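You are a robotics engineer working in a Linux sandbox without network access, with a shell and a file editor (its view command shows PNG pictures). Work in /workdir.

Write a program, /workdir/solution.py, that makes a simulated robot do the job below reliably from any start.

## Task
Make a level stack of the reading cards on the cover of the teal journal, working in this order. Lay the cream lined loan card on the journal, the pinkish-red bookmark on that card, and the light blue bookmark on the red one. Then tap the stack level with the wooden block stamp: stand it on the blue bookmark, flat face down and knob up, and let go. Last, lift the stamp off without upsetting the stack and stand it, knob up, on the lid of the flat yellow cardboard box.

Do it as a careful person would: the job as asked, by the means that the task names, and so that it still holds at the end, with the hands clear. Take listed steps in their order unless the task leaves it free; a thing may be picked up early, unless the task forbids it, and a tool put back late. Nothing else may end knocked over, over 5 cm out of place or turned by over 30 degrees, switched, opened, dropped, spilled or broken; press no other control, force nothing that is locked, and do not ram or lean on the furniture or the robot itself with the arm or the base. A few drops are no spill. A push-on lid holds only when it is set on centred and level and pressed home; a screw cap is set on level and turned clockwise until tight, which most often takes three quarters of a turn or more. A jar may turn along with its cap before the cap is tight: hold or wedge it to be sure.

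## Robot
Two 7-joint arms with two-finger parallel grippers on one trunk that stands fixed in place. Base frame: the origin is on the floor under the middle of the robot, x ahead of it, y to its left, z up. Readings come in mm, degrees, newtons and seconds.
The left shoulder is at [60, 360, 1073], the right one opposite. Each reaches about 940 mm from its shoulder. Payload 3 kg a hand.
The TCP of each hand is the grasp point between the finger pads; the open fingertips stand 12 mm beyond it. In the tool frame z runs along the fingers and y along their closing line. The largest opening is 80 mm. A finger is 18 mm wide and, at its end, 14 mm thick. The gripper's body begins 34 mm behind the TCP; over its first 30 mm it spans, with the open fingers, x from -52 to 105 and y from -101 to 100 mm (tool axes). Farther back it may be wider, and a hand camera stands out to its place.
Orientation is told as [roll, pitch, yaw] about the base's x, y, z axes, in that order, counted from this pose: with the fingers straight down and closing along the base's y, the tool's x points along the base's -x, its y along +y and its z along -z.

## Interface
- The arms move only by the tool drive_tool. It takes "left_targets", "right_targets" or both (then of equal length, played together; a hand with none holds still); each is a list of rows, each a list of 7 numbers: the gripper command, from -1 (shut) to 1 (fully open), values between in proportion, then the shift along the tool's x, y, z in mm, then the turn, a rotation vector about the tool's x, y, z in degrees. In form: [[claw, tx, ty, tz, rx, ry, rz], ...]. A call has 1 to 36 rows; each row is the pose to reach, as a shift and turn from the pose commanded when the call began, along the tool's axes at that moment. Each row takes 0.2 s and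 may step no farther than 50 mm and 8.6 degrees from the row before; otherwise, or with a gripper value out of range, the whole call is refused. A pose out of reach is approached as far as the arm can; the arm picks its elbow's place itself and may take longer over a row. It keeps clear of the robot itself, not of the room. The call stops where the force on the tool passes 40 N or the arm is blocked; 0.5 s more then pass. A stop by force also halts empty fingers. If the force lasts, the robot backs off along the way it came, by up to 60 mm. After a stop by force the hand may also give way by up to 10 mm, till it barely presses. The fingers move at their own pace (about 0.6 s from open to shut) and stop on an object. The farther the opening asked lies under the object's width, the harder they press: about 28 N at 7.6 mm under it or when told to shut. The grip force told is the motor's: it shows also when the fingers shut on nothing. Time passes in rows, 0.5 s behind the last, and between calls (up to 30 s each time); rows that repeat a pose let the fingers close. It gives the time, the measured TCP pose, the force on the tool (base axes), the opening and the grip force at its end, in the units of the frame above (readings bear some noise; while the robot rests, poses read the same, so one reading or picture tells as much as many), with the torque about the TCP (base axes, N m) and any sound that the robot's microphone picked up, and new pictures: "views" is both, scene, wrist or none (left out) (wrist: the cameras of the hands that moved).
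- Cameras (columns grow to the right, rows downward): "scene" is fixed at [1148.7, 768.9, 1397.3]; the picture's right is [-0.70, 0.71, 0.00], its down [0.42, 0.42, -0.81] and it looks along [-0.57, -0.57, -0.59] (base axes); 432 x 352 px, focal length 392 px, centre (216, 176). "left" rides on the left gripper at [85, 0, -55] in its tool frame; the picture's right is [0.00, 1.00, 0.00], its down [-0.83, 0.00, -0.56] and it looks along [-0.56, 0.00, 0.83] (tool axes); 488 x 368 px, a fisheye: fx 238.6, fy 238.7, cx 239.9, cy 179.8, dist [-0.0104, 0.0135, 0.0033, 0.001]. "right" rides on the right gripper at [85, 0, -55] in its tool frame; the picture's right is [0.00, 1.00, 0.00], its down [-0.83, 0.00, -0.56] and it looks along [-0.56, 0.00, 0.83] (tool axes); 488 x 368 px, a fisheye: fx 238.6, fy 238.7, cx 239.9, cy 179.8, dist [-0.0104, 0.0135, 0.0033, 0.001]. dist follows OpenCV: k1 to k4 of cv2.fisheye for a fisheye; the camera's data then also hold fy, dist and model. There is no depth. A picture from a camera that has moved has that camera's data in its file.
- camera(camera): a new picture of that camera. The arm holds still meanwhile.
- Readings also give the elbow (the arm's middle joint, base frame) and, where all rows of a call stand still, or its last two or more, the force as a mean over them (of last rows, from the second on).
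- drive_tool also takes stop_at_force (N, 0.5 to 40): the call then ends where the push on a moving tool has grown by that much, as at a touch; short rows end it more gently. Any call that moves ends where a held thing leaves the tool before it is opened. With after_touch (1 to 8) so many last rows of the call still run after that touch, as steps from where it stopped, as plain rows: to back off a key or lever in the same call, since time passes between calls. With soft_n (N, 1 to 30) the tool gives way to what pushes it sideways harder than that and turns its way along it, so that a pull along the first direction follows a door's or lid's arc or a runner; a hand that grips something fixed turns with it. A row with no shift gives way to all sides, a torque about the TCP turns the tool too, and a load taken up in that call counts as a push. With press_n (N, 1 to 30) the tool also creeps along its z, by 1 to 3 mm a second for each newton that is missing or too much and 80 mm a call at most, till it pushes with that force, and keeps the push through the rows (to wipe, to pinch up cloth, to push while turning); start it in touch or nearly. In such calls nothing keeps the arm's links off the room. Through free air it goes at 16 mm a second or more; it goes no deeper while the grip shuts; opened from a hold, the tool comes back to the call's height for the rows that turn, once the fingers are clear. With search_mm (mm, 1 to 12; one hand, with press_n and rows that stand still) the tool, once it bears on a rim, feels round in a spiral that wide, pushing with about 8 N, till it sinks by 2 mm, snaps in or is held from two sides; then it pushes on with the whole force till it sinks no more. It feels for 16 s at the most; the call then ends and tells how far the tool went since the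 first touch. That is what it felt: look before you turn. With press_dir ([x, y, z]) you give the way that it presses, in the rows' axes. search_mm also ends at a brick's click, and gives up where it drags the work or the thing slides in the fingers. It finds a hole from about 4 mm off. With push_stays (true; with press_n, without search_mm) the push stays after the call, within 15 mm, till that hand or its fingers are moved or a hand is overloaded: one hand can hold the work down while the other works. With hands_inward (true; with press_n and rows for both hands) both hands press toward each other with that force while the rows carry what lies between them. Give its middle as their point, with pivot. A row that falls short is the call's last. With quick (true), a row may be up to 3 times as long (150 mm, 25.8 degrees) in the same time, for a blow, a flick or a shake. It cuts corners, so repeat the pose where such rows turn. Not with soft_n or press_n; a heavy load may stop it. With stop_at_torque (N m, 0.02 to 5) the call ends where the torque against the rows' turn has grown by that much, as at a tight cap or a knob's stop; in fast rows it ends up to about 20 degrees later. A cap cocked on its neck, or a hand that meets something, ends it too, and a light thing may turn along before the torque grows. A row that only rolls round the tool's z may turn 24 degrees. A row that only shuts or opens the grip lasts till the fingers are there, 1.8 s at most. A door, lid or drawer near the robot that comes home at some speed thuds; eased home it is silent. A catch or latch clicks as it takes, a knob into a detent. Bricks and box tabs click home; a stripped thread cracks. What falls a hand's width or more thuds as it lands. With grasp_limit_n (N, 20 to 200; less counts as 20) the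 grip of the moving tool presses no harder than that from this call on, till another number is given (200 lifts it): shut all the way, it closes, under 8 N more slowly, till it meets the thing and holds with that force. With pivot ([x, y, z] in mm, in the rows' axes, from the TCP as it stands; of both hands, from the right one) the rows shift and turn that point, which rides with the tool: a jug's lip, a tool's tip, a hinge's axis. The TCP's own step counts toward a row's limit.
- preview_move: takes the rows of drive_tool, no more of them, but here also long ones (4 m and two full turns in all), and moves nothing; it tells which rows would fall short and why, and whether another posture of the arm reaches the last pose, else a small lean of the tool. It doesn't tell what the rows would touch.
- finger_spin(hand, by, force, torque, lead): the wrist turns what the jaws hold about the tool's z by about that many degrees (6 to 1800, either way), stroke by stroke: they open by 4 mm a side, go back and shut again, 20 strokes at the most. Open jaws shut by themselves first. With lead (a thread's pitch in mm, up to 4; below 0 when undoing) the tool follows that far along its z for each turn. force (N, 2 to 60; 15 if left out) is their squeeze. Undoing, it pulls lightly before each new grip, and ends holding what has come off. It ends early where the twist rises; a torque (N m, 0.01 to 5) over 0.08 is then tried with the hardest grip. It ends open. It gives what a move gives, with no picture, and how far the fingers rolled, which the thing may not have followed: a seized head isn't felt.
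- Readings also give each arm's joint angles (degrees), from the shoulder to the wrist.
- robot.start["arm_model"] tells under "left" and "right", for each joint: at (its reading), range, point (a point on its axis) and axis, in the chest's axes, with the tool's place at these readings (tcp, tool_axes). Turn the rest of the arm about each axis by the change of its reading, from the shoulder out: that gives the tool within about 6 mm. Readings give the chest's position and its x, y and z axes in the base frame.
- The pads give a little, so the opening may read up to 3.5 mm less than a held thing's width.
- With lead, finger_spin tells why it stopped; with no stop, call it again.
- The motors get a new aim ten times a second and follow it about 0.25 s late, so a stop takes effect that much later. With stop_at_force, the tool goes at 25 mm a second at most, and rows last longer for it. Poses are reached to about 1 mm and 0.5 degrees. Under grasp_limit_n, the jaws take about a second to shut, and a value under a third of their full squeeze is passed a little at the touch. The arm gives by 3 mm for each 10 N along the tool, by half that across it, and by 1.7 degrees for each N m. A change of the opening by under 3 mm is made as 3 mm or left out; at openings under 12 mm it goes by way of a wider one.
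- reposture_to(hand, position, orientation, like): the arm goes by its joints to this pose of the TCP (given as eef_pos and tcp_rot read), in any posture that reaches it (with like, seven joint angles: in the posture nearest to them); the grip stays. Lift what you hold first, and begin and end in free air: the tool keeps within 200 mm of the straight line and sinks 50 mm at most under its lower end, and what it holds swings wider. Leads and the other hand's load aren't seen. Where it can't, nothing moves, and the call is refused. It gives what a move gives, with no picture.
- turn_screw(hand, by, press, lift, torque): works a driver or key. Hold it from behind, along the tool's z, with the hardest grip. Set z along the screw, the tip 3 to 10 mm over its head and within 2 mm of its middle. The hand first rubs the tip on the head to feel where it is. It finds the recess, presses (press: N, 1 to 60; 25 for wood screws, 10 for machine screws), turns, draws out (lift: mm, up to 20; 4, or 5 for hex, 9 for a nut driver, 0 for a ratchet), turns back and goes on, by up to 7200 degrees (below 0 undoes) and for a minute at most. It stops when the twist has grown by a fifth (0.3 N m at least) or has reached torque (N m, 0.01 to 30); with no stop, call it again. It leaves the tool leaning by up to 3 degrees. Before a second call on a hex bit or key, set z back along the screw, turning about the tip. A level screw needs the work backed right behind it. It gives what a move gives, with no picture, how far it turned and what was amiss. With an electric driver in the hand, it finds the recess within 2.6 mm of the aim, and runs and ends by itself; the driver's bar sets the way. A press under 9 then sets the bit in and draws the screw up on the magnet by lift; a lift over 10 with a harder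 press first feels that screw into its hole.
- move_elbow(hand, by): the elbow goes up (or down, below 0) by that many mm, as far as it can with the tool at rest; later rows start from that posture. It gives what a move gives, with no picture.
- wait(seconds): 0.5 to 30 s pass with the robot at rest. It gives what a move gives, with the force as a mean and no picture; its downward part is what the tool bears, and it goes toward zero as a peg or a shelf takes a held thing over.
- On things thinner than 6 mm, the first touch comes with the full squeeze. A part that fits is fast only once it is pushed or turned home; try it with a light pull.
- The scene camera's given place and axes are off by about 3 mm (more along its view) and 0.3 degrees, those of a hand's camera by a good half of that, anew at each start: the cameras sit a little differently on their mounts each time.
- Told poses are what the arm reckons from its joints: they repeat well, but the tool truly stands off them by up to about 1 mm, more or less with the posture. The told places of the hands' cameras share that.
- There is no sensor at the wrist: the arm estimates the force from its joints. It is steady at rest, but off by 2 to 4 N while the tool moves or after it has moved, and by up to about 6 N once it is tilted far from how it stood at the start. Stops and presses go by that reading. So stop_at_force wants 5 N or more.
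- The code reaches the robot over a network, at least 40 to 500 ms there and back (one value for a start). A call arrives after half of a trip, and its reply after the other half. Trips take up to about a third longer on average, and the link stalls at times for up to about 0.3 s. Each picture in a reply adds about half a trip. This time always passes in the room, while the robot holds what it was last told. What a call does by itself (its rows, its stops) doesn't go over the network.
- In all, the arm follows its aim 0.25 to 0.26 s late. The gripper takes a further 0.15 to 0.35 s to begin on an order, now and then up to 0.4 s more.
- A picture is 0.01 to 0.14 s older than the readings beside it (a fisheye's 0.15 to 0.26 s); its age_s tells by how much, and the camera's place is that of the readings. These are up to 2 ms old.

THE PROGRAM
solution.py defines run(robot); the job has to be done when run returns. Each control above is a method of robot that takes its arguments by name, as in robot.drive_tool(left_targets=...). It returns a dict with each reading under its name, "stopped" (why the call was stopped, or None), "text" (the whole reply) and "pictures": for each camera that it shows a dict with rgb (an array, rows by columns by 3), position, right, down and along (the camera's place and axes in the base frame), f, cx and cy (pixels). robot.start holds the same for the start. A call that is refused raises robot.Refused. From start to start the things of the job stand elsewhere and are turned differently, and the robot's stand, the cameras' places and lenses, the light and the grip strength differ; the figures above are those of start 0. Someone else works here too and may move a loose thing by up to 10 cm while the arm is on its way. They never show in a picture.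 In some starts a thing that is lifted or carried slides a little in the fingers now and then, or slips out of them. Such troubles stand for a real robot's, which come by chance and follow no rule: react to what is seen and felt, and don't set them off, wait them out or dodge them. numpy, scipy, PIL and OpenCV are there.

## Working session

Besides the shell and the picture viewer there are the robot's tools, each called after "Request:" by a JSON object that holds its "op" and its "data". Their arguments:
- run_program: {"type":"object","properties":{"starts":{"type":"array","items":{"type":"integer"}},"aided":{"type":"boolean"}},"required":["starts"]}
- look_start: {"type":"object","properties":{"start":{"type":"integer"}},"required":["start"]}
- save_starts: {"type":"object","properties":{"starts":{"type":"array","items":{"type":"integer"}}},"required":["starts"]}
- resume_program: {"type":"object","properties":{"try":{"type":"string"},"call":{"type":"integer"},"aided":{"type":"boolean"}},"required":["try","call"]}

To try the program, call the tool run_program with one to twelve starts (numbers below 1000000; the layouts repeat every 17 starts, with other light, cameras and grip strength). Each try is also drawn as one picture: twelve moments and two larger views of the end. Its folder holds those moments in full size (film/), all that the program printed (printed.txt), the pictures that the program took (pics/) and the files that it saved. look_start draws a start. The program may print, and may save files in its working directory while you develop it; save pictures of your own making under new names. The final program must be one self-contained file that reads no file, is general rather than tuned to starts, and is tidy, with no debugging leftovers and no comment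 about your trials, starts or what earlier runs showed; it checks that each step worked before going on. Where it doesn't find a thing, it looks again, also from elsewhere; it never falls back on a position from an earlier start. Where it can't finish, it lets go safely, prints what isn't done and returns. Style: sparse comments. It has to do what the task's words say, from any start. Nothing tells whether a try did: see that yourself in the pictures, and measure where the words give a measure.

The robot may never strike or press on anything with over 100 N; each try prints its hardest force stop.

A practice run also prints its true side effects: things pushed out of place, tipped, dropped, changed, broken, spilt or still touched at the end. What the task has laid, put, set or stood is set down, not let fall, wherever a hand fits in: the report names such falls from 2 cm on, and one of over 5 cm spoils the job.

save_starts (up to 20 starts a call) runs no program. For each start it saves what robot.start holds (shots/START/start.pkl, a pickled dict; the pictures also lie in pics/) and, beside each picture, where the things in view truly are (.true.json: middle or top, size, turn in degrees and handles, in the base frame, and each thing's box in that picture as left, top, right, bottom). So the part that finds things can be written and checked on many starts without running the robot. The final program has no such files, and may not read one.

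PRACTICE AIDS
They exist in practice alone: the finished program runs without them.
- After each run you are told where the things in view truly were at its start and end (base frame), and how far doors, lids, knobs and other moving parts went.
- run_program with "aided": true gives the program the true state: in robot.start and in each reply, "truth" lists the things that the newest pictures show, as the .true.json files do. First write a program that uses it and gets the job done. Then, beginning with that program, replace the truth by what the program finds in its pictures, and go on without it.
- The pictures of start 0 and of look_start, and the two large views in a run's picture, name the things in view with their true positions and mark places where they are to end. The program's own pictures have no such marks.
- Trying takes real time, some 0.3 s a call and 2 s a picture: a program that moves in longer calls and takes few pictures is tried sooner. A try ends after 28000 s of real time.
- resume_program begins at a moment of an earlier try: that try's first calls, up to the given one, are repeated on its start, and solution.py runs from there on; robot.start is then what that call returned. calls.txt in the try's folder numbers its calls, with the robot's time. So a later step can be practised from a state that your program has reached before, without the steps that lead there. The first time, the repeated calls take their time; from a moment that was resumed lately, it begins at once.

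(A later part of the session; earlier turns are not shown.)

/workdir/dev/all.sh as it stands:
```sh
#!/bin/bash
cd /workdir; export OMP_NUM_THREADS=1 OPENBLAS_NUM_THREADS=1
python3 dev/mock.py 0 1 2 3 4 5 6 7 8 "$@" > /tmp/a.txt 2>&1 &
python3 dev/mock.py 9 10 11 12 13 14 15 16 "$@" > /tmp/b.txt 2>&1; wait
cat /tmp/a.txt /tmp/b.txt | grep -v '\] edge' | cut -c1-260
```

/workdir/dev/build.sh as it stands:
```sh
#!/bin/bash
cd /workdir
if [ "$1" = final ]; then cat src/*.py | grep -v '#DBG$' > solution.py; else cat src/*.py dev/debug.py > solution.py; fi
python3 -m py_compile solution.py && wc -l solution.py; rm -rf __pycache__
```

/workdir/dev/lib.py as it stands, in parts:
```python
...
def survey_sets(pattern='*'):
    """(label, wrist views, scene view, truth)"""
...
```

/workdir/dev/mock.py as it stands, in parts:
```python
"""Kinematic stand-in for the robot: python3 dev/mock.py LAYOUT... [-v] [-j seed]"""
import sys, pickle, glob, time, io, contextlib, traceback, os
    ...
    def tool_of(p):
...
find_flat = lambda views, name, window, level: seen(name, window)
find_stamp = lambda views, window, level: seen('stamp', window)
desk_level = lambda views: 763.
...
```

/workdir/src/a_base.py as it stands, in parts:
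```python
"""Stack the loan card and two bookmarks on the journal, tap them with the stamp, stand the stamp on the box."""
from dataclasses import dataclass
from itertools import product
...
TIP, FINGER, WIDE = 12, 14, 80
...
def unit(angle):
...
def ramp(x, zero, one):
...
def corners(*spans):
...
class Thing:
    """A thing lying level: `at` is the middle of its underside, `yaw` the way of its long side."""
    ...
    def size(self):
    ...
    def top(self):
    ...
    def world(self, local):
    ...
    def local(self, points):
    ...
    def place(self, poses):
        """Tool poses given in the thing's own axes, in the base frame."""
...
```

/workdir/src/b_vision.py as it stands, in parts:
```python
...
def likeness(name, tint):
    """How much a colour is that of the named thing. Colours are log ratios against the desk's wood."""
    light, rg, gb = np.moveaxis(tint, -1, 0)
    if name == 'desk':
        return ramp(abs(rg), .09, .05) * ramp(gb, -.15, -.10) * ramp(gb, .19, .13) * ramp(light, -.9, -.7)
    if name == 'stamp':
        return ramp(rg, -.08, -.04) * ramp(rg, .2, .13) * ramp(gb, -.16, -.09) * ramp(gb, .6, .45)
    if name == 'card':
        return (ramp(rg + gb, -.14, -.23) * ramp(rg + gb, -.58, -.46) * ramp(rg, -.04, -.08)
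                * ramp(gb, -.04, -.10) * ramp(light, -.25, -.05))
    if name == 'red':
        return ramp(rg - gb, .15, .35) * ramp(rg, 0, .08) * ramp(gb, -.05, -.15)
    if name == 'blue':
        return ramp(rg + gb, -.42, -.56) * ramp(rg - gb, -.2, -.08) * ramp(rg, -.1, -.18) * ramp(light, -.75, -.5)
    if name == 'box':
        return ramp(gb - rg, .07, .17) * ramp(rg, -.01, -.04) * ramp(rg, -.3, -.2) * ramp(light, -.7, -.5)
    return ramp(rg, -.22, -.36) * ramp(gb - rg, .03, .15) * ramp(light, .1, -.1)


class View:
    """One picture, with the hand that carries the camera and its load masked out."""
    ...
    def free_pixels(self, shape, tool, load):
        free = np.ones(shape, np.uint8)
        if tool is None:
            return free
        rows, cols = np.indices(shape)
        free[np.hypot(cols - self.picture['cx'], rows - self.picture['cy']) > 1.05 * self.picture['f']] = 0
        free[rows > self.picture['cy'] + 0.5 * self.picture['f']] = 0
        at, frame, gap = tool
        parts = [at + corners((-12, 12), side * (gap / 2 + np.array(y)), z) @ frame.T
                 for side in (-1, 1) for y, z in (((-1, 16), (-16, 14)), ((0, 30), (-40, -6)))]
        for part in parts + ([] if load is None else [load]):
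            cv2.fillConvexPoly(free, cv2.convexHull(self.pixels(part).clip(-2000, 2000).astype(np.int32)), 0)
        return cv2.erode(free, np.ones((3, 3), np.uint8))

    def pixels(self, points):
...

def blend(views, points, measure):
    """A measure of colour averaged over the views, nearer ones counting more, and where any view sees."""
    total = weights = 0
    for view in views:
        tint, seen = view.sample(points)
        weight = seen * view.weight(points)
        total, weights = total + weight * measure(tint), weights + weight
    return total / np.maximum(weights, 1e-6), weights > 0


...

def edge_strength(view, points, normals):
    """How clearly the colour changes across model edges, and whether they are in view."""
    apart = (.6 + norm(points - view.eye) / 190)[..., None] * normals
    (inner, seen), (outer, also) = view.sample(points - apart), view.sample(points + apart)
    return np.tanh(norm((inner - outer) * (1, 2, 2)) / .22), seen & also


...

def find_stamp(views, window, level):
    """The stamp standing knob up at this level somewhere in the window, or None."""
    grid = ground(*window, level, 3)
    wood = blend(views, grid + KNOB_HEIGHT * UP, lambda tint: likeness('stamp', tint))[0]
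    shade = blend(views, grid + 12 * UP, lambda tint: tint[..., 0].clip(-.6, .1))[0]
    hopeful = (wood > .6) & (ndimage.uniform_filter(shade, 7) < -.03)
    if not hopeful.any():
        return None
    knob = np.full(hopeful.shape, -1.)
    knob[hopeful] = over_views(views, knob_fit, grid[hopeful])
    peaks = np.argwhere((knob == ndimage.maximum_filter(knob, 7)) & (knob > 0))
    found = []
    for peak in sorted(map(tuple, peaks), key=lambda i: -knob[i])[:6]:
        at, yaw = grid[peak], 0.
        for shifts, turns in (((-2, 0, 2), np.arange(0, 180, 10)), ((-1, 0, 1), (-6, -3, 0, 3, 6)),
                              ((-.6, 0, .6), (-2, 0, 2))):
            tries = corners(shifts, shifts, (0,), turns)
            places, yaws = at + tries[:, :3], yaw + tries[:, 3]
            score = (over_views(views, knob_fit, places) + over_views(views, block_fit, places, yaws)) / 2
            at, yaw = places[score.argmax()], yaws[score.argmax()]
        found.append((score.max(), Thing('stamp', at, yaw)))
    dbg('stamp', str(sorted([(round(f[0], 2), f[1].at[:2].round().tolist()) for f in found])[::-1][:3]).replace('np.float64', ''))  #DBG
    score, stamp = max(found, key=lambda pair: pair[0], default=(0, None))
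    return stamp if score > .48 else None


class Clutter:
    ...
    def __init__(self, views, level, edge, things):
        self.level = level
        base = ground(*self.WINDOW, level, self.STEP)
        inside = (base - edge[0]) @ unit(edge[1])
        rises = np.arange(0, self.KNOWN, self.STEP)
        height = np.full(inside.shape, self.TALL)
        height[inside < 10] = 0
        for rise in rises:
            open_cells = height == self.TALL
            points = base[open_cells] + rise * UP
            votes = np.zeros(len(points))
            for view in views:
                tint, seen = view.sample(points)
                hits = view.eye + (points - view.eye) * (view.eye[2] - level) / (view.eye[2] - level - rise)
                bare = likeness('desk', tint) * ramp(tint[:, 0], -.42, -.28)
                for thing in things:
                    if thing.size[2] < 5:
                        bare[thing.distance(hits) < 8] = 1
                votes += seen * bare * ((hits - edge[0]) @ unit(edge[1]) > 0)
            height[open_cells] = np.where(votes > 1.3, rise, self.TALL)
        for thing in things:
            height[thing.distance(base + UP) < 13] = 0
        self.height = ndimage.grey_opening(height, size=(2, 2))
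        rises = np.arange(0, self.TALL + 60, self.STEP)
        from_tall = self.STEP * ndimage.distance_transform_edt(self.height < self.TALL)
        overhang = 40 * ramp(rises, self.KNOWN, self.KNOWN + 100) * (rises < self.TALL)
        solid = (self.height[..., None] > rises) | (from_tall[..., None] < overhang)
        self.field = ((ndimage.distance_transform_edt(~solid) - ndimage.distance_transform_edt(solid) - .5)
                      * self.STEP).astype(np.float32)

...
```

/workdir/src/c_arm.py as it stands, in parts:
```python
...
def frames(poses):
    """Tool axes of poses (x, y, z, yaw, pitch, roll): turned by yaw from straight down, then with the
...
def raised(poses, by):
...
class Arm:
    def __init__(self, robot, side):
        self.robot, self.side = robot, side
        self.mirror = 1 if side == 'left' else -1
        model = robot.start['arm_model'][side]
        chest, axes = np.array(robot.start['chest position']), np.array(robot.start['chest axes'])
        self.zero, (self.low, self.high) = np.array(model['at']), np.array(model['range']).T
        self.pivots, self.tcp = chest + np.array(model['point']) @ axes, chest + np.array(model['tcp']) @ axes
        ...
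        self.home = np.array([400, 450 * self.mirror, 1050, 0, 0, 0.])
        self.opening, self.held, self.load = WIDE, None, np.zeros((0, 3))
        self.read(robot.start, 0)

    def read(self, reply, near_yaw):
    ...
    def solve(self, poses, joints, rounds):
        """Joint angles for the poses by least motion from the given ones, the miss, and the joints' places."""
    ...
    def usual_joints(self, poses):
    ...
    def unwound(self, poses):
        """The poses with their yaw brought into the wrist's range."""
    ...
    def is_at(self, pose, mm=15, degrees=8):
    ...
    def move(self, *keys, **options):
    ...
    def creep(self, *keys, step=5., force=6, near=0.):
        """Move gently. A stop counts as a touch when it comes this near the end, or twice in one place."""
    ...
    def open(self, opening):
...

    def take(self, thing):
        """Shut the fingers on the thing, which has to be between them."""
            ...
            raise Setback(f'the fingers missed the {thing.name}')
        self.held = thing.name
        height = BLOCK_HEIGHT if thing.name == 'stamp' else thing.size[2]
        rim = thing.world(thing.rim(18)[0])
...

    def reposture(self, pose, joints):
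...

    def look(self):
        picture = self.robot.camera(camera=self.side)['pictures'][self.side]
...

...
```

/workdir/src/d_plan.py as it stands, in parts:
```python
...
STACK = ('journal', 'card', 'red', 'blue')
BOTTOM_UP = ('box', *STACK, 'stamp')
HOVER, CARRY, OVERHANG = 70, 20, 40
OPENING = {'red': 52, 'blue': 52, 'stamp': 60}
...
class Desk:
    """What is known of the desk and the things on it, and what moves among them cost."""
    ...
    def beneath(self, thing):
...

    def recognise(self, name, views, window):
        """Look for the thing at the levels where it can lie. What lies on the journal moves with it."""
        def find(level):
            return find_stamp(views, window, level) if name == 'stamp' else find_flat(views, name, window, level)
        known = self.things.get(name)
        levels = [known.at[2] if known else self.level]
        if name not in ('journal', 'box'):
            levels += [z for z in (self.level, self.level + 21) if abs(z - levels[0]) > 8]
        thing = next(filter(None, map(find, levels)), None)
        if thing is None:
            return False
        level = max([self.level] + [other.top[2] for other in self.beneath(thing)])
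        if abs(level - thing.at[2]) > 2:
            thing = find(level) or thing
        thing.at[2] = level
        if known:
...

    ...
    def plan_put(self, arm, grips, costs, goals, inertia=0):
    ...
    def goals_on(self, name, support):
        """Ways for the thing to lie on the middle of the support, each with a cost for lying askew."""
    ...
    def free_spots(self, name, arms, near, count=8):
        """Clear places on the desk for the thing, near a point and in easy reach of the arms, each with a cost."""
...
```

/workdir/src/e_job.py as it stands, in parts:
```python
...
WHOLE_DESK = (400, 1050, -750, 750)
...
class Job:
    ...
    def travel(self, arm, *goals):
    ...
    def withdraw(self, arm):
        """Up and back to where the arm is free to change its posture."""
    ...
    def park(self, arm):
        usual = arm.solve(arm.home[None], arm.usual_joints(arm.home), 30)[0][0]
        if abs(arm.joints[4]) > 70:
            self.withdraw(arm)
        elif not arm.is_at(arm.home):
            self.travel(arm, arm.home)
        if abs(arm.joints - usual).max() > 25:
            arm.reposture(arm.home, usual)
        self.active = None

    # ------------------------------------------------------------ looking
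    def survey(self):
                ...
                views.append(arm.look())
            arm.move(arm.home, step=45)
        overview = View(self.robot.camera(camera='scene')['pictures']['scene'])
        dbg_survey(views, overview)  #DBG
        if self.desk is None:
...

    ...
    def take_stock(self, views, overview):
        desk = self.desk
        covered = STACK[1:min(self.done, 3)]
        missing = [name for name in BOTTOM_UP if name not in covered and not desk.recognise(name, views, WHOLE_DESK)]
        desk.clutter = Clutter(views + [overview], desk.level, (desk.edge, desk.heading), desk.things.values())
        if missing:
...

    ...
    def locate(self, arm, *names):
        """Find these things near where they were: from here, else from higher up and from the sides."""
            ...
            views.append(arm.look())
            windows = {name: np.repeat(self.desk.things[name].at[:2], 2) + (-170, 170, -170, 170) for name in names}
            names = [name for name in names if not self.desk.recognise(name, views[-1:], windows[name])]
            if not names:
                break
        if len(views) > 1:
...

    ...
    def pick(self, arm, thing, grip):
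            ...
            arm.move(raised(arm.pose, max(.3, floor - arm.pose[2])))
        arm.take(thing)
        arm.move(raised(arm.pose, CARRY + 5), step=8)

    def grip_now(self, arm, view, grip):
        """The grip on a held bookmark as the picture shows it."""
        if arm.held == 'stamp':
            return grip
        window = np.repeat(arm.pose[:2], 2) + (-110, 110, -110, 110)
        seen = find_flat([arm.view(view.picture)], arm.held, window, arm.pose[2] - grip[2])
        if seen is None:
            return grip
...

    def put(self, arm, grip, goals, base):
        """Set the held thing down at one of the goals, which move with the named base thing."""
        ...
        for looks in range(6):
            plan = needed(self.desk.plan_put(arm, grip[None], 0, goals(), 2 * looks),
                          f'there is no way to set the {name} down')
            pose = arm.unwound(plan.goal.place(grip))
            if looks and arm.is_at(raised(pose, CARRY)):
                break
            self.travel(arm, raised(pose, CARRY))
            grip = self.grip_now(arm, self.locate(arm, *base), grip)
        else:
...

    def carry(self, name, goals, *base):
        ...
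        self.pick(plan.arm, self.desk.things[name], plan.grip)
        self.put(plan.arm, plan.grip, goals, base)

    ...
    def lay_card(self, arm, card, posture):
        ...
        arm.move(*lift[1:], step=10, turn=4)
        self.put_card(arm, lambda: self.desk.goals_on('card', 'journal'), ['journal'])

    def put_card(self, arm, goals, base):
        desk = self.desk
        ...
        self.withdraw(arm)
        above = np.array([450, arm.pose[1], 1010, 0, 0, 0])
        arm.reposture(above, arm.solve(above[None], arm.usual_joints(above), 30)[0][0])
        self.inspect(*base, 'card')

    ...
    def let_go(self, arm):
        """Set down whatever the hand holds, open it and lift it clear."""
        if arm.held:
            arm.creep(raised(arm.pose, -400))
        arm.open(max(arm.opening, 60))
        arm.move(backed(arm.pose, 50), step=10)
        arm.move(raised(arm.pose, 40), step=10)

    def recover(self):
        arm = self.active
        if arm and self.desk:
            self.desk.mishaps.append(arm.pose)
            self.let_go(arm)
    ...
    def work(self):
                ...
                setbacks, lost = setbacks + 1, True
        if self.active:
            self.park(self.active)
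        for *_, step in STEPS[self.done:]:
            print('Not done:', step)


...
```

```bash
cd /workdir && python3 - <<'E'
import re
def sub(f,a,b):
    s=open(f).read(); assert s.count(a)==1,(f,a,s.count(a)); open(f,'w').write(s.replace(a,b))
f='src/b_vision.py'
sub(f,"""    if name == 'stamp':
        return ramp(rg, -.08""","""    if name == 'bare':
        return likeness('desk', tint) * ramp(light, -.42, -.28)
    if name == 'stamp':
        return ramp(rg, -.08""")
sub(f,"bare = likeness('desk', tint) * ramp(tint[:, 0], -.42, -.28)","bare = likeness('bare', tint)")
sub(f,"""            cv2.fillConvexPoly(free, cv2.convexHull(self.pixels(part).clip(-2000, 2000).astype(np.int32)), 0)
        return cv2.erode(free, np.ones((3, 3), np.uint8))
""","""            free *= self.outside(part)
        return cv2.erode(free, np.ones((3, 3), np.uint8))

    def outside(self, points):
        hull = cv2.convexHull(self.pixels(points).clip(-2000, 2000).astype(np.int32))
        return cv2.fillConvexPoly(np.ones(np.shape(self.picture['rgb'])[:2], np.uint8), hull, 0)

    def without(self, points):
        view = deepcopy(self)
        view.tint[..., 3] *= self.outside(points)
        return view
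""")
sub(f,"""def edge_strength(""","""def spine_side(views, journal):
    \"\"\"The views without the open side of the journal, where the rise of the cover hides a card.\"\"\"
    halves = [journal.world(corners(np.linspace(-75, 75, 16), side * np.linspace(5, 85, 17), journal.size[2:]))
              for side in (-1, 1)]
    hidden = min(halves, key=lambda half: blend(views, half, lambda tint: likeness('card', tint))[0].mean())
    return [view.without(hidden) for view in views]


def edge_strength(""")
sub(f,"def find_stamp(views, window, level):","def find_stamp(views, window, level, on_desk):")
sub(f,"""    peaks = np.argwhere((knob == ndimage.maximum_filter(knob, 7)) & (knob > 0))
    found = []
    for peak in sorted(map(tuple, peaks), key=lambda i: -knob[i])[:6]:
        at, yaw = grid[peak], 0.
""","""    peaks = (knob == ndimage.maximum_filter(knob, 7)) & (knob == knob.max()) | (knob == ndimage.maximum_filter(knob, 7)) & (knob > 0)
    around = np.vstack([radius * unit(np.arange(0., 360, 10)) for radius in (45, 58)])
    bare, seen = blend(views, grid[peaks][:, None] + around, lambda tint: likeness('bare', tint))
    crowding = on_desk * .5 * np.maximum(.6 - bare.sum(1) / (seen.sum(1) + 1), 0)
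    found = []
    for peak in np.argsort(crowding - knob[peaks])[:10]:
        at, yaw = grid[peaks][peak], 0.
""")
sub(f,"peaks = (knob == ndimage.maximum_filter(knob, 7)) & (knob == knob.max()) | (knob == ndimage.maximum_filter(knob, 7)) & (knob > 0)","peaks = (knob == ndimage.maximum_filter(knob, 7)) & (knob >= min(0, knob.max()))")
sub(f,"found.append((score.max(), Thing('stamp', at, yaw)))","found.append((score.max() - crowding[peak], Thing('stamp', at, yaw)))")
sub(f,"""    score, stamp = max(found, key=lambda pair: pair[0], default=(0, None))
    return stamp if score > .48 else None""","""    score, stamp = max(found, key=lambda pair: pair[0])
    return stamp if score > .46 else None""")
sub('src/a_base.py',"from dataclasses","from copy import deepcopy\nfrom dataclasses")
E
cat > dev/t4.py <<'E'
exec(open('/workdir/dev/lib.py').read())
for lab,V,S,T in survey_sets(sys.argv[1] if len(sys.argv)>1 else '*'):
    t0=time.time(); print(lab,T['stamp'][0].round(),end=' '); find_stamp(V,WHOLE_DESK,760.,True)
for k in range(2,8):
    pics=pickle.load(open(f'/workdir/runs/007_start26/views{k}.pkl','rb')); find_stamp([View(p,tool_of(p)) for p in pics[:-1]],WHOLE_DESK,760.,True)
E
OMP_NUM_THREADS=1 python3 dev/t4.py
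```

```text
006_start17 [871. 451.] [0 0s] stamp [((0.74), [870.0, 450.0]), ((0.48), [857.0, 426.0]), ((0.41), [839.0, 469.0])]
006_start18 [883. 120.] [0 0s] stamp [((0.66), [883.0, 121.0]), ((0.36), [494.0, -452.0]), ((0.33), [859.0, 313.0])]
006_start19 [781.  82.] [0 0s] stamp [((0.59), [780.0, 83.0]), ((0.37), [791.0, 102.0]), ((0.32), [870.0, 567.0])]
006_start20 [871. 282.] [0 0s] stamp [((0.69), [873.0, 277.0]), ((0.41), [874.0, 301.0]), ((0.39), [850.0, 288.0])]
006_start21 [791. 144.] [0 0s] stamp [((0.61), [790.0, 143.0]), ((0.3), [559.0, -603.0]), ((0.28), [811.0, 462.0])]
006_start22 [813. 108.] [0 0s] stamp [((0.74), [814.0, 105.0]), ((0.36), [504.0, -742.0]), ((0.32), [508.0, -723.0])]
006_start23 [939. 163.] [0 0s] stamp [((0.64), [940.0, 165.0]), ((0.42), [918.0, 180.0]), ((0.36), [903.0, 163.0])]
006_start24 [803.  90.] [0 0s] stamp [((0.68), [802.0, 90.0]), ((0.36), [990.0, -360.0]), ((0.34), [784.0, 111.0])]
006_start25 [815.  91.] [0 0s] stamp [((0.71), [814.0, 88.0]), ((0.34), [790.0, 55.0]), ((0.32), [910.0, 553.0])]
007_start26 [738. 307.] [0 0s] stamp [((0.55), [736.0, 308.0]), ((0.32), [846.0, -317.0]), ((0.32), [577.0, 744.0])]
[0 0s] stamp [((0.58), [736.0, 308.0]), ((0.4), [975.0, -390.0]), ((0.34), [864.0, -321.0])]
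[0 0s] stamp [((0.63), [736.0, 307.0]), ((0.39), [970.0, -387.0]), ((0.32), [779.0, -569.0])]
[0 0s] stamp [((0.54), [736.0, 308.0]), ((0.35), [990.0, -454.0]), ((0.34), [729.0, 291.0])]
[0 0s] stamp [((0.58), [736.0, 307.0]), ((0.3), [785.0, -568.0]), ((0.29), [863.0, -322.0])]
[0 0s] stamp [((0.63), [736.0, 308.0]), ((0.35), [707.0, 321.0]), ((0.33), [780.0, -580.0])]
[0 0s] stamp [((0.56), [737.0, 308.0]), ((0.36), [994.0, -451.0]), ((0.3), [706.0, 289.0])]
```

```bash
cd /workdir && python3 - <<'E'
def sub(f,a,b):
    s=open(f).read(); assert s.count(a)==1,(f,a,s.count(a)); open(f,'w').write(s.replace(a,b))
sub('src/b_vision.py',"return stamp if score > .46 else None","return stamp if score > .45 else None")
sub('src/b_vision.py',"""def blend(views""","""def square(middle, reach):
    return np.repeat(middle[:2], 2) + (-reach, reach, -reach, reach)


def blend(views""")
f='src/d_plan.py'
sub(f,'''        """Look for the thing at the levels where it can lie. What lies on the journal moves with it."""
        def find(level):
            return find_stamp(views, window, level) if name == 'stamp' else find_flat(views, name, window, level)
        known = self.things.get(name)
        levels = [known.at[2] if known else self.level]
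        if name not in ('journal', 'box'):
            levels += [z for z in (self.level, self.level + 21) if abs(z - levels[0]) > 8]
        thing = next(filter(None, map(find, levels)), None)
        if thing is None:
            return False
        level = max([self.level] + [other.top[2] for other in self.beneath(thing)])
        if abs(level - thing.at[2]) > 2:
            thing = find(level) or thing
''','''        """Look for the thing in the window and on what it may lie on. What lies on the journal moves with it."""
        def find(window, level):
            on_desk = level < self.level + 8
            if name == 'stamp':
                return find_stamp(views, window, level, on_desk)
            partly_hidden = name == 'card' and not on_desk and 'journal' in self.things
            return find_flat(spine_side(views, self.things['journal']) if partly_hidden else views, name, window, level)
        known = self.things.get(name)
        places = [(window, self.level)] + [(square(self.things[base].at, 140), self.things[base].top[2])
                                           for base in BASES.get(name, ()) if base in self.things]
        if known and known.at[2] > self.level + 1:
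            places.insert(0, (square(known.at, 140), known.at[2]))
        thing = next(filter(None, (find(*place) for place in places)), None)
        if thing is None:
            return False
        level = max([self.level] + [other.top[2] for other in self.beneath(thing)])
        if abs(level - thing.at[2]) > 2:
            thing = find(square(thing.at, 110), level) or thing
''')
sub(f,"HOVER, CARRY, OVERHANG","BASES = {'card': ['journal'], 'red': ['journal'], 'blue': ['journal'], 'stamp': ['journal', 'box']}\nHOVER, CARRY, OVERHANG")
sub(f,"""    def recognise(""","""    def buried(self, name):
        thing = self.things.get(name)
        return name in STACK[1:] and thing and thing.at[2] > self.level + 8 and any(
            other is lower for upper in self.things.values() for lower in self.beneath(upper) for other in [thing])

    def recognise(""")
sub(f,"""        return name in STACK[1:] and thing and thing.at[2] > self.level + 8 and any(
            other is lower for upper in self.things.values() for lower in self.beneath(upper) for other in [thing])
""","""        return (name in STACK[1:] and thing and thing.at[2] > self.level + 8
                and any(lower is thing for upper in self.things.values() for lower in self.beneath(upper)))
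""")
f='src/e_job.py'
sub(f,"""        covered = STACK[1:min(self.done, 3)]
        missing = [name for name in BOTTOM_UP if name not in covered and not desk.recognise(name, views, WHOLE_DESK)]
""","""        missing = [name for name in ('box', 'journal', 'stamp', 'blue', 'red', 'card')
                   if not desk.buried(name) and not desk.recognise(name, views, WHOLE_DESK)]
""")
sub(f,"""            windows = {name: np.repeat(self.desk.things[name].at[:2], 2) + (-170, 170, -170, 170) for name in names}
            names = [name for name in names if not self.desk.recognise(name, views[-1:], windows[name])]
""","""            names = [name for name in names
                     if not self.desk.recognise(name, views[-1:], square(self.desk.things[name].at, 190))]
""")
sub(f,"""        window = np.repeat(arm.pose[:2], 2) + (-110, 110, -110, 110)
        seen = find_flat([arm.view(view.picture)], arm.held, window, arm.pose[2] - grip[2])
""","""        seen = find_flat([arm.view(view.picture)], arm.held, square(arm.pose, 110), arm.pose[2] - grip[2])
""")
sub(f,"""        usual = arm.solve(arm.home[None], arm.usual_joints(arm.home), 30)[0][0]
        if abs(arm.joints[4]) > 70:
            self.withdraw(arm)
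        elif not arm.is_at(arm.home):
            self.travel(arm, arm.home)
        if abs(arm.joints - usual).max() > 25:
            arm.reposture(arm.home, usual)
        self.active = None
""","""        if abs(arm.joints[4]) > 70:
            self.withdraw(arm)
        elif not arm.is_at(arm.home):
            self.travel(arm, arm.home)
        arm.relax(arm.home)
        self.active = None
""")
sub(f,"""            arm.move(arm.home, step=45)
""","""            arm.move(arm.home, step=45)
            arm.relax(arm.home)
""")
sub(f,"""        above = np.array([450, arm.pose[1], 1010, 0, 0, 0])
        arm.reposture(above, arm.solve(above[None], arm.usual_joints(above), 30)[0][0])
""","""        arm.relax(np.array([450, arm.pose[1], 1010, 0, 0, 0]))
""")
sub('src/c_arm.py',"""    def look(self):""","""    def relax(self, pose):
        \"\"\"Take the usual posture at this pose in free air, unless the arm is near it already.\"\"\"
        usual = self.solve(pose[None], self.usual_joints(pose), 30)[0][0]
        if abs(self.joints - usual).max() > 25:
            self.reposture(pose, usual)

    def look(self):""")
# let_go
sub(f,'''        if arm.held:
            arm.creep(raised(arm.pose, -400))
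        arm.open''','''        if arm.held:
            spots = self.desk.free_spots(arm.held, [arm], arm.pose[:3])
            with suppress(Setback):
                if arm.held == 'card':
                    self.put_card(arm, lambda: spots)
                else:
                    self.put(arm, lambda: spots)
        if arm.held:
            arm.creep(raised(arm.pose, -400))
        arm.open''')
sub('src/a_base.py',"from copy import","from contextlib import suppress\nfrom copy import")
sub(f,"""self.desk.goals_on('card', 'journal'), ['journal'])

    def put_card(self, arm, goals, base):""","""self.desk.goals_on('card', 'journal'), 'journal')

    def put_card(self, arm, goals, *base):""")
sub(f,"""        arm.take(thing)
        arm.move(raised(arm.pose, CARRY + 5), step=8)

    def grip_now(self, arm, view, grip):
        \"\"\"The grip on a held bookmark as the picture shows it.\"\"\"
        if arm.held == 'stamp':
            return grip
""","""        arm.take(thing, grip)
        arm.move(raised(arm.pose, CARRY + 5), step=8)

    def grip_now(self, arm, view):
        \"\"\"The grip on a held bookmark as the picture shows it.\"\"\"
        grip = arm.grip
        if arm.held == 'stamp':
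            return grip
""")
sub(f,"def put(self, arm, grip, goals, base):","def put(self, arm, goals, *base):")
sub(f,"self.desk.plan_put(arm, grip[None], 0, goals(), 2 * looks)","self.desk.plan_put(arm, arm.grip[None], 0, goals(), 2 * looks)")
sub(f,"""            pose = arm.unwound(plan.goal.place(grip))
            if looks""","""            pose = arm.unwound(plan.goal.place(arm.grip))
            if looks""")
sub(f,"grip = self.grip_now(arm, self.locate(arm, *base), grip)","arm.grip = self.grip_now(arm, self.locate(arm, *base))")
sub(f,"self.put(plan.arm, plan.grip, goals, base)","self.put(plan.arm, goals, *base)")
sub('src/c_arm.py',"def take(self, thing):","def take(self, thing, grip=None):")
sub('src/c_arm.py',"        self.held = thing.name\n","        self.held, self.grip = thing.name, grip\n")
sub('src/c_arm.py',"self.opening, self.held, self.load = WIDE, None, np.zeros((0, 3))","self.opening, self.held, self.grip, self.load = WIDE, None, None, np.zeros((0, 3))")
sub(f,"""        if self.active:
            self.park(self.active)
        for *_""","""        with suppress(Setback, self.robot.Refused):
            if self.active and self.active.held:
                self.let_go(self.active)
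            if self.active:
                self.park(self.active)
        for *_""")
sub('dev/mock.py',"find_stamp = lambda views, window, level: seen","spine_side = lambda v, j: v\nfind_stamp = lambda views, window, level, on_desk: seen")
E
cat > dev/t10.py <<'E'
exec(open('/workdir/dev/lib.py').read())
run='/workdir/runs/007_start26'
for n in (65,67,69,71,79,81,98,100,107,109):
    L=pickle.load(open(f'{run}/look{n:03d}.pkl','rb')); v=View(L['picture'],(L['pose'][:3],frames(L['pose']),L['gap']))
    d=Desk(759.9,(np.array([520,0,760.]),0)); d.things['journal']=Thing('journal',np.array([690.9,-29.7,759.9]),64.6); d.things['card']=Thing('card',d.things['journal'].top,64.6)
    print(n); d.recognise('journal',[v],square(d.things['journal'].at,190)); ok=d.recognise('card',[v],square(d.things['card'].at,190)); print('   ->',ok,d.things['journal'].local(d.things['card'].at).round(1))
E
OMP_NUM_THREADS=1 python3 dev/t10.py
```

```text
65
[0 0s] flat journal 0.79 0.82 [689.7 -30.5 759.9] 64.3
[0 0s] flat card 0.82 1.0 [689.3 -30.4 777.4] 64.4
   -> True [-0.1  0.4 17.5]
67
[0 0s] flat journal 0.79 0.87 [690.  -29.4 759.9] 64.1
[0 0s] flat card 0.8 1.0 [689.4 -29.4 777.4] 64.7
   -> True [-0.2  0.5 17.5]
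69
[0 0s] flat journal 0.8 0.95 [690.5 -29.7 759.9] 64.4
[0 0s] flat card 0.8 1.0 [689.7 -29.1 777.4] 64.5
   -> True [ 0.2  1.  17.5]
71
[0 0s] flat journal 0.8 0.99 [692.  -27.4 759.9] 65.1
[0 0s] flat card 0.82 1.0 [690.  -29.1 777.4] 64.7
   -> True [-2.4  1.2 17.5]
79
[0 0s] flat journal 0.83 0.89 [686.  -28.3 759.9] 64.8
[0 0s] flat card 0.62 1.0 [666.9 -21.  777.4] 64.6
   -> True [-1.6 20.4 17.5]
81
[0 0s] flat journal 0.83 0.92 [686.2 -28.2 759.9] 64.6
[0 0s] flat card 0.61 1.0 [666.5 -20.4 777.4] 64.8
   -> True [-1.4 21.1 17.5]
98
[0 0s] flat journal 0.79 0.93 [690.8 -29.9 759.9] 64.3
[0 0s] flat card 0.8 1.0 [686.6 -29.7 777.4] 64.2
   -> True [-1.7  3.9 17.5]
100
[0 0s] flat journal 0.8 0.87 [689.8 -29.4 759.9] 64.0
[0 0s] flat card 0.79 1.0 [686.3 -29.8 777.4] 64.2
   -> True [-1.9  3.  17.5]
107
[0 0s] flat journal 0.8 0.73 [682.3 -25.8 759.9] 63.8
[0 0s] flat card 0.58 0.93 [665.1 -16.2 777.4] 63.8
   -> True [ 1.  19.7 17.5]
109
[0 0s] flat journal 0.79 0.76 [683.  -26.5 759.9] 63.7
[0 0s] flat card 0.59 0.96 [664.9 -16.1 777.4] 63.6
   -> True [ 1.3 20.8 17.5]
```

```bash
cd /workdir && ls -l --time-style=full-iso runs/006_start*/printed.txt runs/005_start0/printed.txt runs/006_start17/solution.py runs/006_start*/survey.pkl | awk '{print $7,$9}' | cut -c1-8,19- ; dev/build.sh; time dev/all.sh
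```

```text
14:30:13 runs/005_start0/printed.txt
14:42:02 runs/006_start17/printed.txt
14:42:02 runs/006_start17/solution.py
14:42:42 runs/006_start17/survey.pkl
14:41:05 runs/006_start18/printed.txt
14:41:46 runs/006_start18/survey.pkl
14:42:58 runs/006_start19/printed.txt
14:43:35 runs/006_start19/survey.pkl
14:41:04 runs/006_start20/printed.txt
14:41:49 runs/006_start20/survey.pkl
14:41:04 runs/006_start21/printed.txt
14:41:43 runs/006_start21/survey.pkl
14:42:02 runs/006_start22/printed.txt
14:42:47 runs/006_start22/survey.pkl
14:42:02 runs/006_start23/printed.txt
14:42:41 runs/006_start23/survey.pkl
14:41:05 runs/006_start24/printed.txt
14:41:45 runs/006_start24/survey.pkl
14:42:02 runs/006_start25/printed.txt
14:42:42 runs/006_start25/survey.pkl
1334 solution.py
0 calls 133 pics 28 sim 225s cpu 14s margin 11 | caL1 caL1 reL2 blL9 stL6 stL6 | ['lay [0.] [675. 191. 777.] -47']
1 calls 138 pics 28 sim 246s cpu 11s margin 14 | caL1 caL1 reL2 blL2 stL4 stR8 | ['lay [0.] [598.  61. 777.] -66']
2 calls 142 pics 30 sim 242s cpu 13s margin 18 | caL1 caL1 caL1 reR2 blR2 stR3 stR5 | ['lay [2.4] [584.  38. 777.] -78']
3 calls 128 pics 26 sim 228s cpu 9s margin 19 | caL1 reL2 blL5 stL4 stR6 | ['lay [0.] [679. -44. 777.] -97']
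4 calls 140 pics 28 sim 260s cpu 11s margin 19 | caL1 caL1 reL16 blL7 stL2 stR8 | ['lay [0.] [646. 173. 777.] -94']
5 calls 136 pics 28 sim 243s cpu 10s margin 15 | caL1 caL1 reL2 blL3 stL3 stR9 | ['lay [0.] [578. 189. 777.] -86']
6 calls 139 pics 28 sim 258s cpu 10s margin 17 | caL1 caL1 reL3 blL3 stL9 stR9 | ['lay [0.1] [784.  87. 777.] 2']
7 calls 137 pics 28 sim 243s cpu 14s margin 17 | caL1 caL1 reL2 blL6 stL3 stR8 | ['lay [0.] [632. 194. 777.] -98']
8 calls 139 pics 28 sim 255s cpu 11s margin 19 | caL1 caL1 reL2 blL7 stL2 stR8 | ['lay [0.3] [660. 180. 777.] 4']
9 calls 141 pics 28 sim 252s cpu 14s margin 17 | caL1 caL1 reL4 blR7 stL7 stR6 | ['lay [0.] [692. -29. 777.] -116']
10 calls 152 pics 30 sim 275s cpu 13s margin 14 | caL1 caL0 caL1 reL3 blR8 stL8 stR7 | ['lay [0.] [614. 172. 777.] -120']
11 calls 144 pics 30 sim 249s cpu 13s margin 19 | caL1 caL1 caL1 reL2 blL3 stL2 stL7 | ['lay [0.2] [646. 249. 777.] 15']
12 calls 140 pics 28 sim 258s cpu 11s margin 10 | caL8 caL1 reL2 blR10 stL8 stL6 | ['lay [0.3] [695. 104. 777.] -18']
13 calls 135 pics 28 sim 236s cpu 13s margin 10 | caL1 caL1 reL2 blL8 stL1 stL4 | ['lay [0.] [615. 195. 777.] -81']
14 calls 161 pics 32 sim 284s cpu 14s margin 18 | caL7 caL0 caL1 caL0 reL21 blL16 stL5 stL4 | ['lay [6.] [653. 278. 777.] -73']
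15 calls 161 pics 30 sim 315s cpu 14s margin 15 | caL1 caL0 caL1 reL2 blL8 stL3 stR27 | ['lay [0.3] [649. 195. 777.] -1']
16 calls 142 pics 28 sim 266s cpu 10s margin 13 | caL2 caL1 reL3 blL3 stR20 stR6 | ['lay [1.3] [653. 241. 777.] -142']
real	2m9.116s
user	4m3.047s
sys	0m2.365s
```

Request:
{"op": "run_program", "data": {"starts": [27,28,29,30,31,32,33,34]}}

```text
start 27: the program ran to its end; ended at 342 s after 154 calls; force stops 0; side effects: none; picture: runs/008_start27/film.png
truly, at the start (base frame, mm): loan card middle [722.0, 382.0, 760.0], turned 88.0 degrees; hand-bound journal middle [615.0, 172.0, 769.0], turned 149.0 degrees; wooden bookmark middle [725.0, -33.0, 761.0], turned 148.0 degrees; wooden bookmark middle [725.0, -160.0, 761.0], turned -154.0 degrees; rubber stamp middle [824.0, 102.0, 796.0], turned 13.0 degrees; book plate box middle [665.0, -329.0, 771.0], turned -37.0 degrees; press-on nail set middle [811.0, 320.0, 771.0], turned -85.0 degrees; badge press lever middle [943.0, 81.0, 1064.0], turned to -0.0 degrees (shut 0.0, open 70.0); tag embosser lever middle [933.0, -171.0, 979.0], turned to -0.0 degrees (shut 0.0, open 70.0); press-on nail set middle [856.0, 324.0, 771.0], turned -81.0 degrees; press-on nail set middle [901.0, 328.0, 771.0], turned -77.0 degrees; badge press ram middle [964.0, 83.0, 853.0], slid to -0.0 (shut -1.0, open 34.0); leather tag middle [898.0, -270.0, 762.0], turned -85.0 degrees; badge press die slide middle [957.0, 83.0, 787.0], slid to 0.0 (shut 0.0, open 65.0); tag embosser ram middle [948.0, -169.0, 824.0], slid to -0.0 (shut -1.0, open 30.0); nail lamp 60 second button middle [968.0, 461.0, 852.0], slid to -0.0 (shut 0.0, open 3.0)
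truly, at the end (base frame, mm): loan card middle [620.0, 176.0, 778.0], turned 58.0 degrees; hand-bound journal middle [615.0, 172.0, 769.0], turned 149.0 degrees; wooden bookmark middle [622.0, 175.0, 780.0], turned -121.0 degrees; wooden bookmark middle [621.0, 175.0, 783.0], turned -122.0 degrees; rubber stamp middle [665.0, -330.0, 818.0], turned 54.0 degrees; book plate box middle [665.0, -329.0, 771.0], turned -36.0 degrees
truly, parts that move: badge press lever turns from 0 (shut) to 70 (open) degrees: -0 at the start, -0 to -0 on the way, -0 at the end; tag embosser lever turns from 0 (shut) to 70 (open) degrees: -0 at the start, -0 to -0 on the way, -0 at the end; badge press ram slides from -1 (shut) to 34 (open) mm: -0 at the start, -0 to -0 on the way, -0 at the end; badge press die slide slides from 0 (shut) to 65 (open) mm: 0 at the start, 0 to 0 on the way, 0 at the end; tag embosser ram slides from -1 (shut) to 30 (open) mm: -0 at the start, -0 to -0 on the way, -0 at the end; nail lamp 60 second button slides from 0 (shut) to 3 (open) mm: -0 at the start, -0 to -0 on the way, -0 at the end; nail lamp 30 second button slides from 0 (shut) to 3 (open) mm: -0 at the start, -0 to -0 on the way, -0 at the end; nail lamp tray slides from 0 (shut) to 120 (open) mm: 0 at the start, 0 to 0 on the way, 0 at the end
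  [620.8 173.8 844.2  -2.9  -0.2  -0.3] gap 23.6 F [ 1 -1  1] q [ 33  60  19  61 -18  62  54] 
[137 312s] r 4  [620.5 173.8 868.3  -2.9  -0.2  -0.3] gap 23.6 F [ 0 -1  0] q [ 32  58  19  61 -18  64  54] 
[137 312s] route 1 [[620.0, 174.0, 868.0, -3.0], [643.0, -78.0, 865.0, -5.0], [666.0, -330.0, 862.0, -7.0]] 24.3 166.0
[138 315s] r 15  [644.8 -97.7 865.5  -4.8   0.2  -0. ] gap 23.6 F [ 0  0 -1] q [  4  33  21 106 -17  43  40] 
[139 319s] r 14  [ 664.1 -329.9  861.7   -7.    -0.3   -0.1] gap 23.6 F [ 0  0 -1] q [-14  28  17 115 -12  40  18] 
[140 319s] picture right
[140 319s] flat box 0.76 1.0 [ 665.4 -329.7  759.9] 143.2
[141 321s] r 1  [ 665.5 -329.5  857.7   -6.5    0.2    0. ] gap 23.6 F [ 0 -1  0] q [-14  28  17 115 -13  38  18] 
[142 322s] r 2 {'stop_at_force': 6} [ 665.6 -329.9  848.3   -7.     0.2    0.2] gap 23.6 F [ 0 -1  0] q [-13  29  16 115 -13  37  18] 
[143 324s] r 9 {'stop_at_force': 5} [ 665.9 -329.3  841.1   -7.     0.    -0.3] gap 23.2 F [-1 -1  2] q [-13  30  16 114 -14  37  19] stopped in row 8 (right hand): the force on the tool changed by as much as was asked; the commanded pose now l
[144 325s] r 1  [ 665.  -330.2  841.    -7.     0.    -0.3] gap 23.2 F [ 0 -1  1] q [-13  30  16 115 -14  37  19] 
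[145 328s] r 5  [ 665.  -330.1  841.    -7.     0.    -0.3] gap 60.5 F [ 0 -1  1] q [-13  30  16 115 -14  37  19] 
[146 330s] r 8  [ 665.4 -329.7  911.3   -7.     0.    -0.3] gap 60.5 F [ 0 -1  0] q [-14  22  18 114 -10  45  16] 
[147 330s] picture right
[147 330s] flat box 0.52 0.86 [ 665.8 -329.4  759.9] 143.3
[147 330s] stamp [((0.65), [665.0, -330.0]), ((0.49), [628.0, -368.0]), ((0.47), [637.0, -337.0])]
[147 330s] route 1 [[665.0, -330.0, 911.0, -7.0], [533.0, -390.0, 981.0, -4.0], [400.0, -450.0, 1050.0, 0.0]] 1.6 166.0
[148 334s] r 13  [ 400.8 -451.6 1050.4    0.2   -0.2    0.4] gap 60.5 F [ 0 -1  0] q [-24 -34   8 154   6  60 -20] 
[148 334s] route 1 [[400.0, 450.0, 1050.0, -0.0], [511.0, 311.0, 958.0, 7.0], [622.0, 172.0, 866.0, 13.0]] 2.0 191.0
[149 338s] l 15  [622.2 171.3 865.9  13.2   0.1   0.2] gap 60.5 F [0 0 0] q [  4  25  15 118 -11  38  39] 
[150 338s] picture left
[150 338s] flat journal 0.76 0.88 [614.1 168.1 759.9] 58.7
[150 338s] flat blue 0.89 1.0 [620.2 172.2 781.2] 58.2
[150 338s] DONE 5
[150 338s] route 1 [[622.0, 171.0, 866.0, 13.0], [511.0, 311.0, 958.0, 7.0], [400.0, 450.0, 1050.0, 0.0]] 2.0 191.0
[151 342s] l 15  [ 399.9  451.2 1049.3    0.    -0.    -0.2] gap 60.5 F [0 0 0] q [-15 -34   0 155   0  59 -15]

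start 28: the program ran to its end; ended at 608 s after 316 calls; force stops 3, the hardest at 74 N; side effects: none; picture: runs/008_start28/film.png
truly, at the start (base frame, mm): loan card middle [566.0, 507.0, 760.0], turned 104.0 degrees; hand-bound journal middle [645.0, 249.0, 769.0], turned 106.0 degrees; wooden bookmark middle [598.0, 36.0, 761.0], turned -29.0 degrees; wooden bookmark middle [578.0, -75.0, 761.0], turned 35.0 degrees; rubber stamp middle [761.0, 135.0, 796.0], turned -124.0 degrees; book plate box middle [708.0, -252.0, 771.0], turned 53.0 degrees; tag embosser lever middle [878.0, -138.0, 979.0], turned to -0.0 degrees (shut 0.0, open 70.0); badge middle [806.0, -12.0, 763.0], turned -87.0 degrees; press-on nail set middle [776.0, 357.0, 771.0], turned -87.0 degrees; tag embosser ram middle [893.0, -137.0, 824.0], slid to -0.0 (shut -1.0, open 30.0); leather tag middle [839.0, -235.0, 762.0], turned -87.0 degrees; press-on nail set middle [821.0, 359.0, 771.0], turned -83.0 degrees; badge middle [874.0, -8.0, 763.0], turned -78.0 degrees; badge press lever middle [898.0, 113.0, 1064.0], turned to -0.0 degrees (shut 0.0, open 70.0); press-on nail set middle [866.0, 362.0, 771.0], turned -79.0 degrees; leather tag middle [933.0, -230.0, 762.0], turned -82.0 degrees
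truly, at the end (base frame, mm): loan card middle [644.0, 245.0, 778.0], turned -172.0 degrees; hand-bound journal middle [645.0, 249.0, 769.0], turned 106.0 degrees; wooden bookmark middle [645.0, 244.0, 780.0], turned 8.0 degrees; wooden bookmark middle [644.0, 244.0, 783.0], turned 8.0 degrees; rubber stamp middle [707.0, -251.0, 818.0], turned 114.0 degrees; book plate box middle [709.0, -252.0, 771.0], turned 53.0 degrees
truly, parts that move: tag embosser lever turns from 0 (shut) to 70 (open) degrees: -0 at the start, -0 to -0 on the way, -0 at the end; tag embosser ram slides from -1 (shut) to 30 (open) mm: -0 at the start, -0 to -0 on the way, -0 at the end; badge press lever turns from 0 (shut) to 70 (open) degrees: -0 at the start, -0 to -0 on the way, -0 at the end; badge press ram slides from -1 (shut) to 34 (open) mm: -0 at the start, -0 to -0 on the way, -0 at the end; badge press die slide slides from 0 (shut) to 65 (open) mm: 0 at the start, 0 to 0 on the way, 0 at the end; nail lamp 60 second button slides from 0 (shut) to 3 (open) mm: -0 at the start, -0 to -0 on the way, -0 at the end; nail lamp 30 second button slides from 0 (shut) to 3 (open) mm: -0 at the start, -0 to -0 on the way, -0 at the end; book press hand wheel turns from 0 (shut) to 1080 (open) degrees: 0 at the start, 0 to 0 on the way, 0 at the end
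0 122 -72  32 -54] 
[298 576s] l 5  [ 645.5  245.6  844.6 -135.   -39.9   -0. ] gap 23.6 F [-1 -1  2] q [ 25  27 -10 122 -72  32 -54] 
[299 578s] l 4  [ 644.9  245.4  870.2 -135.   -39.9   -0. ] gap 23.6 F [1 0 0] q [ 24  23  -9 123 -70  33 -58] 
[299 578s] route 1 [[645.0, 245.0, 870.0, -135.0], [676.0, -5.0, 866.0, -177.0], [708.0, -255.0, 862.0, -218.0]] 25.5 78.0
[300 581s] l 15  [ 679.3  -23.8  865.2 -179.8  -39.8   -0.3] gap 23.6 F [-2  1  0] q [ 31  39   0 100 -74  21 -82] 
[301 585s] l 14  [ 707.4 -254.5  862.  -217.9  -40.2   -0.2] gap 23.6 F [-2  0 -1] q [  29   75   28   49  -54   25 -148] 
[302 585s] picture left
[302 585s] flat box 0.55 0.97 [ 708.7 -250.9  760.4] 52.4
[303 586s] l 1  [ 708.6 -250.5  858.4 -217.9  -40.1   -0.1] gap 23.6 F [-2 -1  0] q [  28   74   28   50  -54   24 -147] 
[304 588s] l 3 {'stop_at_force': 6} [ 709.4 -251.6  848.9 -217.5  -39.8    0.3] gap 23.6 F [-2  0  0] q [  29   76   28   47  -54   25 -148] 
[305 590s] l 9 {'stop_at_force': 5} [ 708.5 -251.   842.  -217.5  -39.7    0.2] gap 23.6 F [-2  0  0] q [  29   77   28   47  -54   24 -148] stopped in row 8 (left hand): the force on the tool changed by as much as was asked; the commanded pose now li
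[306 591s] l 1  [ 708.5 -251.1  841.9 -217.5  -39.7    0.3] gap 23.2 F [-2 -1  0] q [  29   77   28   47  -54   24 -148] 
[307 593s] l 5  [ 708.5 -251.1  841.9 -217.5  -39.7    0.2] gap 60.4 F [-2 -1  0] q [  29   77   28   47  -54   24 -148] 
[308 595s] l 8  [ 673.3 -223.   896.3 -217.5  -40.     0.2] gap 60.4 F [-1  0  0] q [  24   58   24   72  -59   19 -136] 
[309 595s] picture left
[309 595s] flat box 0.63 1.0 [ 708.7 -251.2  760.4] 52.4
[309 595s] stamp [((0.57), [712.0, -260.0]), ((0.56), [701.0, -241.0]), ((0.49), [845.0, -210.0])]
[309 595s] route 1 [[673.0, -223.0, 896.0, -217.0], [659.0, 11.0, 882.0, -194.0], [646.0, 245.0, 867.0, -171.0]] 2.4 125.0
[310 600s] l 17  [ 645.1  244.3  867.4 -171.5   -0.3    0.1] gap 60.4 F [ 0  0 -1] q [ -20   29   32  117  -23   40 -145] 
[311 600s] picture left
[311 600s] flat journal 0.75 0.92 [646.  249.8 760.4] 16.0
[311 600s] flat blue 0.85 1.0 [644.4 244.6 781.7] 8.5
[311 600s] DONE 5
[311 600s] route 1 [[645.0, 244.0, 867.0, -172.0], [523.0, 347.0, 959.0, -86.0], [400.0, 450.0, 1050.0, 0.0]] 2.0 126.0
[312 604s] l 17  [514.9 354.4 966.5 -79.9  -0.3   0.2] gap 60.4 F [ 0 -2 -1] q [-25  -8  26 144   4  43 -82] 
[313 608s] l 16  [ 400.8  449.4 1049.7   -0.1   -0.6   -0.1] gap 60.4 F [ 0  0 -1] q [-40 -36  24 154  16  62 -28]

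start 29: the program ran to its end; ended at 304 s after 147 calls; force stops 0; side effects: none; picture: runs/008_start29/film.png
truly, at the start (base frame, mm): loan card middle [707.0, 427.0, 760.0], turned -70.0 degrees; hand-bound journal middle [695.0, 105.0, 769.0], turned -107.0 degrees; wooden bookmark middle [622.0, -101.0, 761.0], turned 81.0 degrees; wooden bookmark middle [751.0, -145.0, 761.0], turned 86.0 degrees; rubber stamp middle [838.0, 325.0, 796.0], turned -61.0 degrees; book plate box middle [589.0, -341.0, 771.0], turned -129.0 degrees; tag embosser lever middle [881.0, -284.0, 979.0], turned to -0.0 degrees (shut 0.0, open 70.0); badge middle [825.0, -150.0, 763.0], turned -94.0 degrees; tag embosser ram middle [897.0, -285.0, 824.0], slid to -0.0 (shut -1.0, open 30.0); leather tag middle [831.0, -376.0, 762.0], turned -94.0 degrees; press-on nail set middle [839.0, 220.0, 771.0], turned -94.0 degrees; badge middle [893.0, -154.0, 763.0], turned -85.0 degrees; press-on nail set middle [883.0, 217.0, 771.0], turned -90.0 degrees; badge press lever middle [931.0, -37.0, 1064.0], turned to -0.0 degrees (shut 0.0, open 70.0); leather tag middle [926.0, -382.0, 762.0], turned -89.0 degrees; badge press ram middle [952.0, -38.0, 853.0], slid to -0.0 (shut -1.0, open 34.0)
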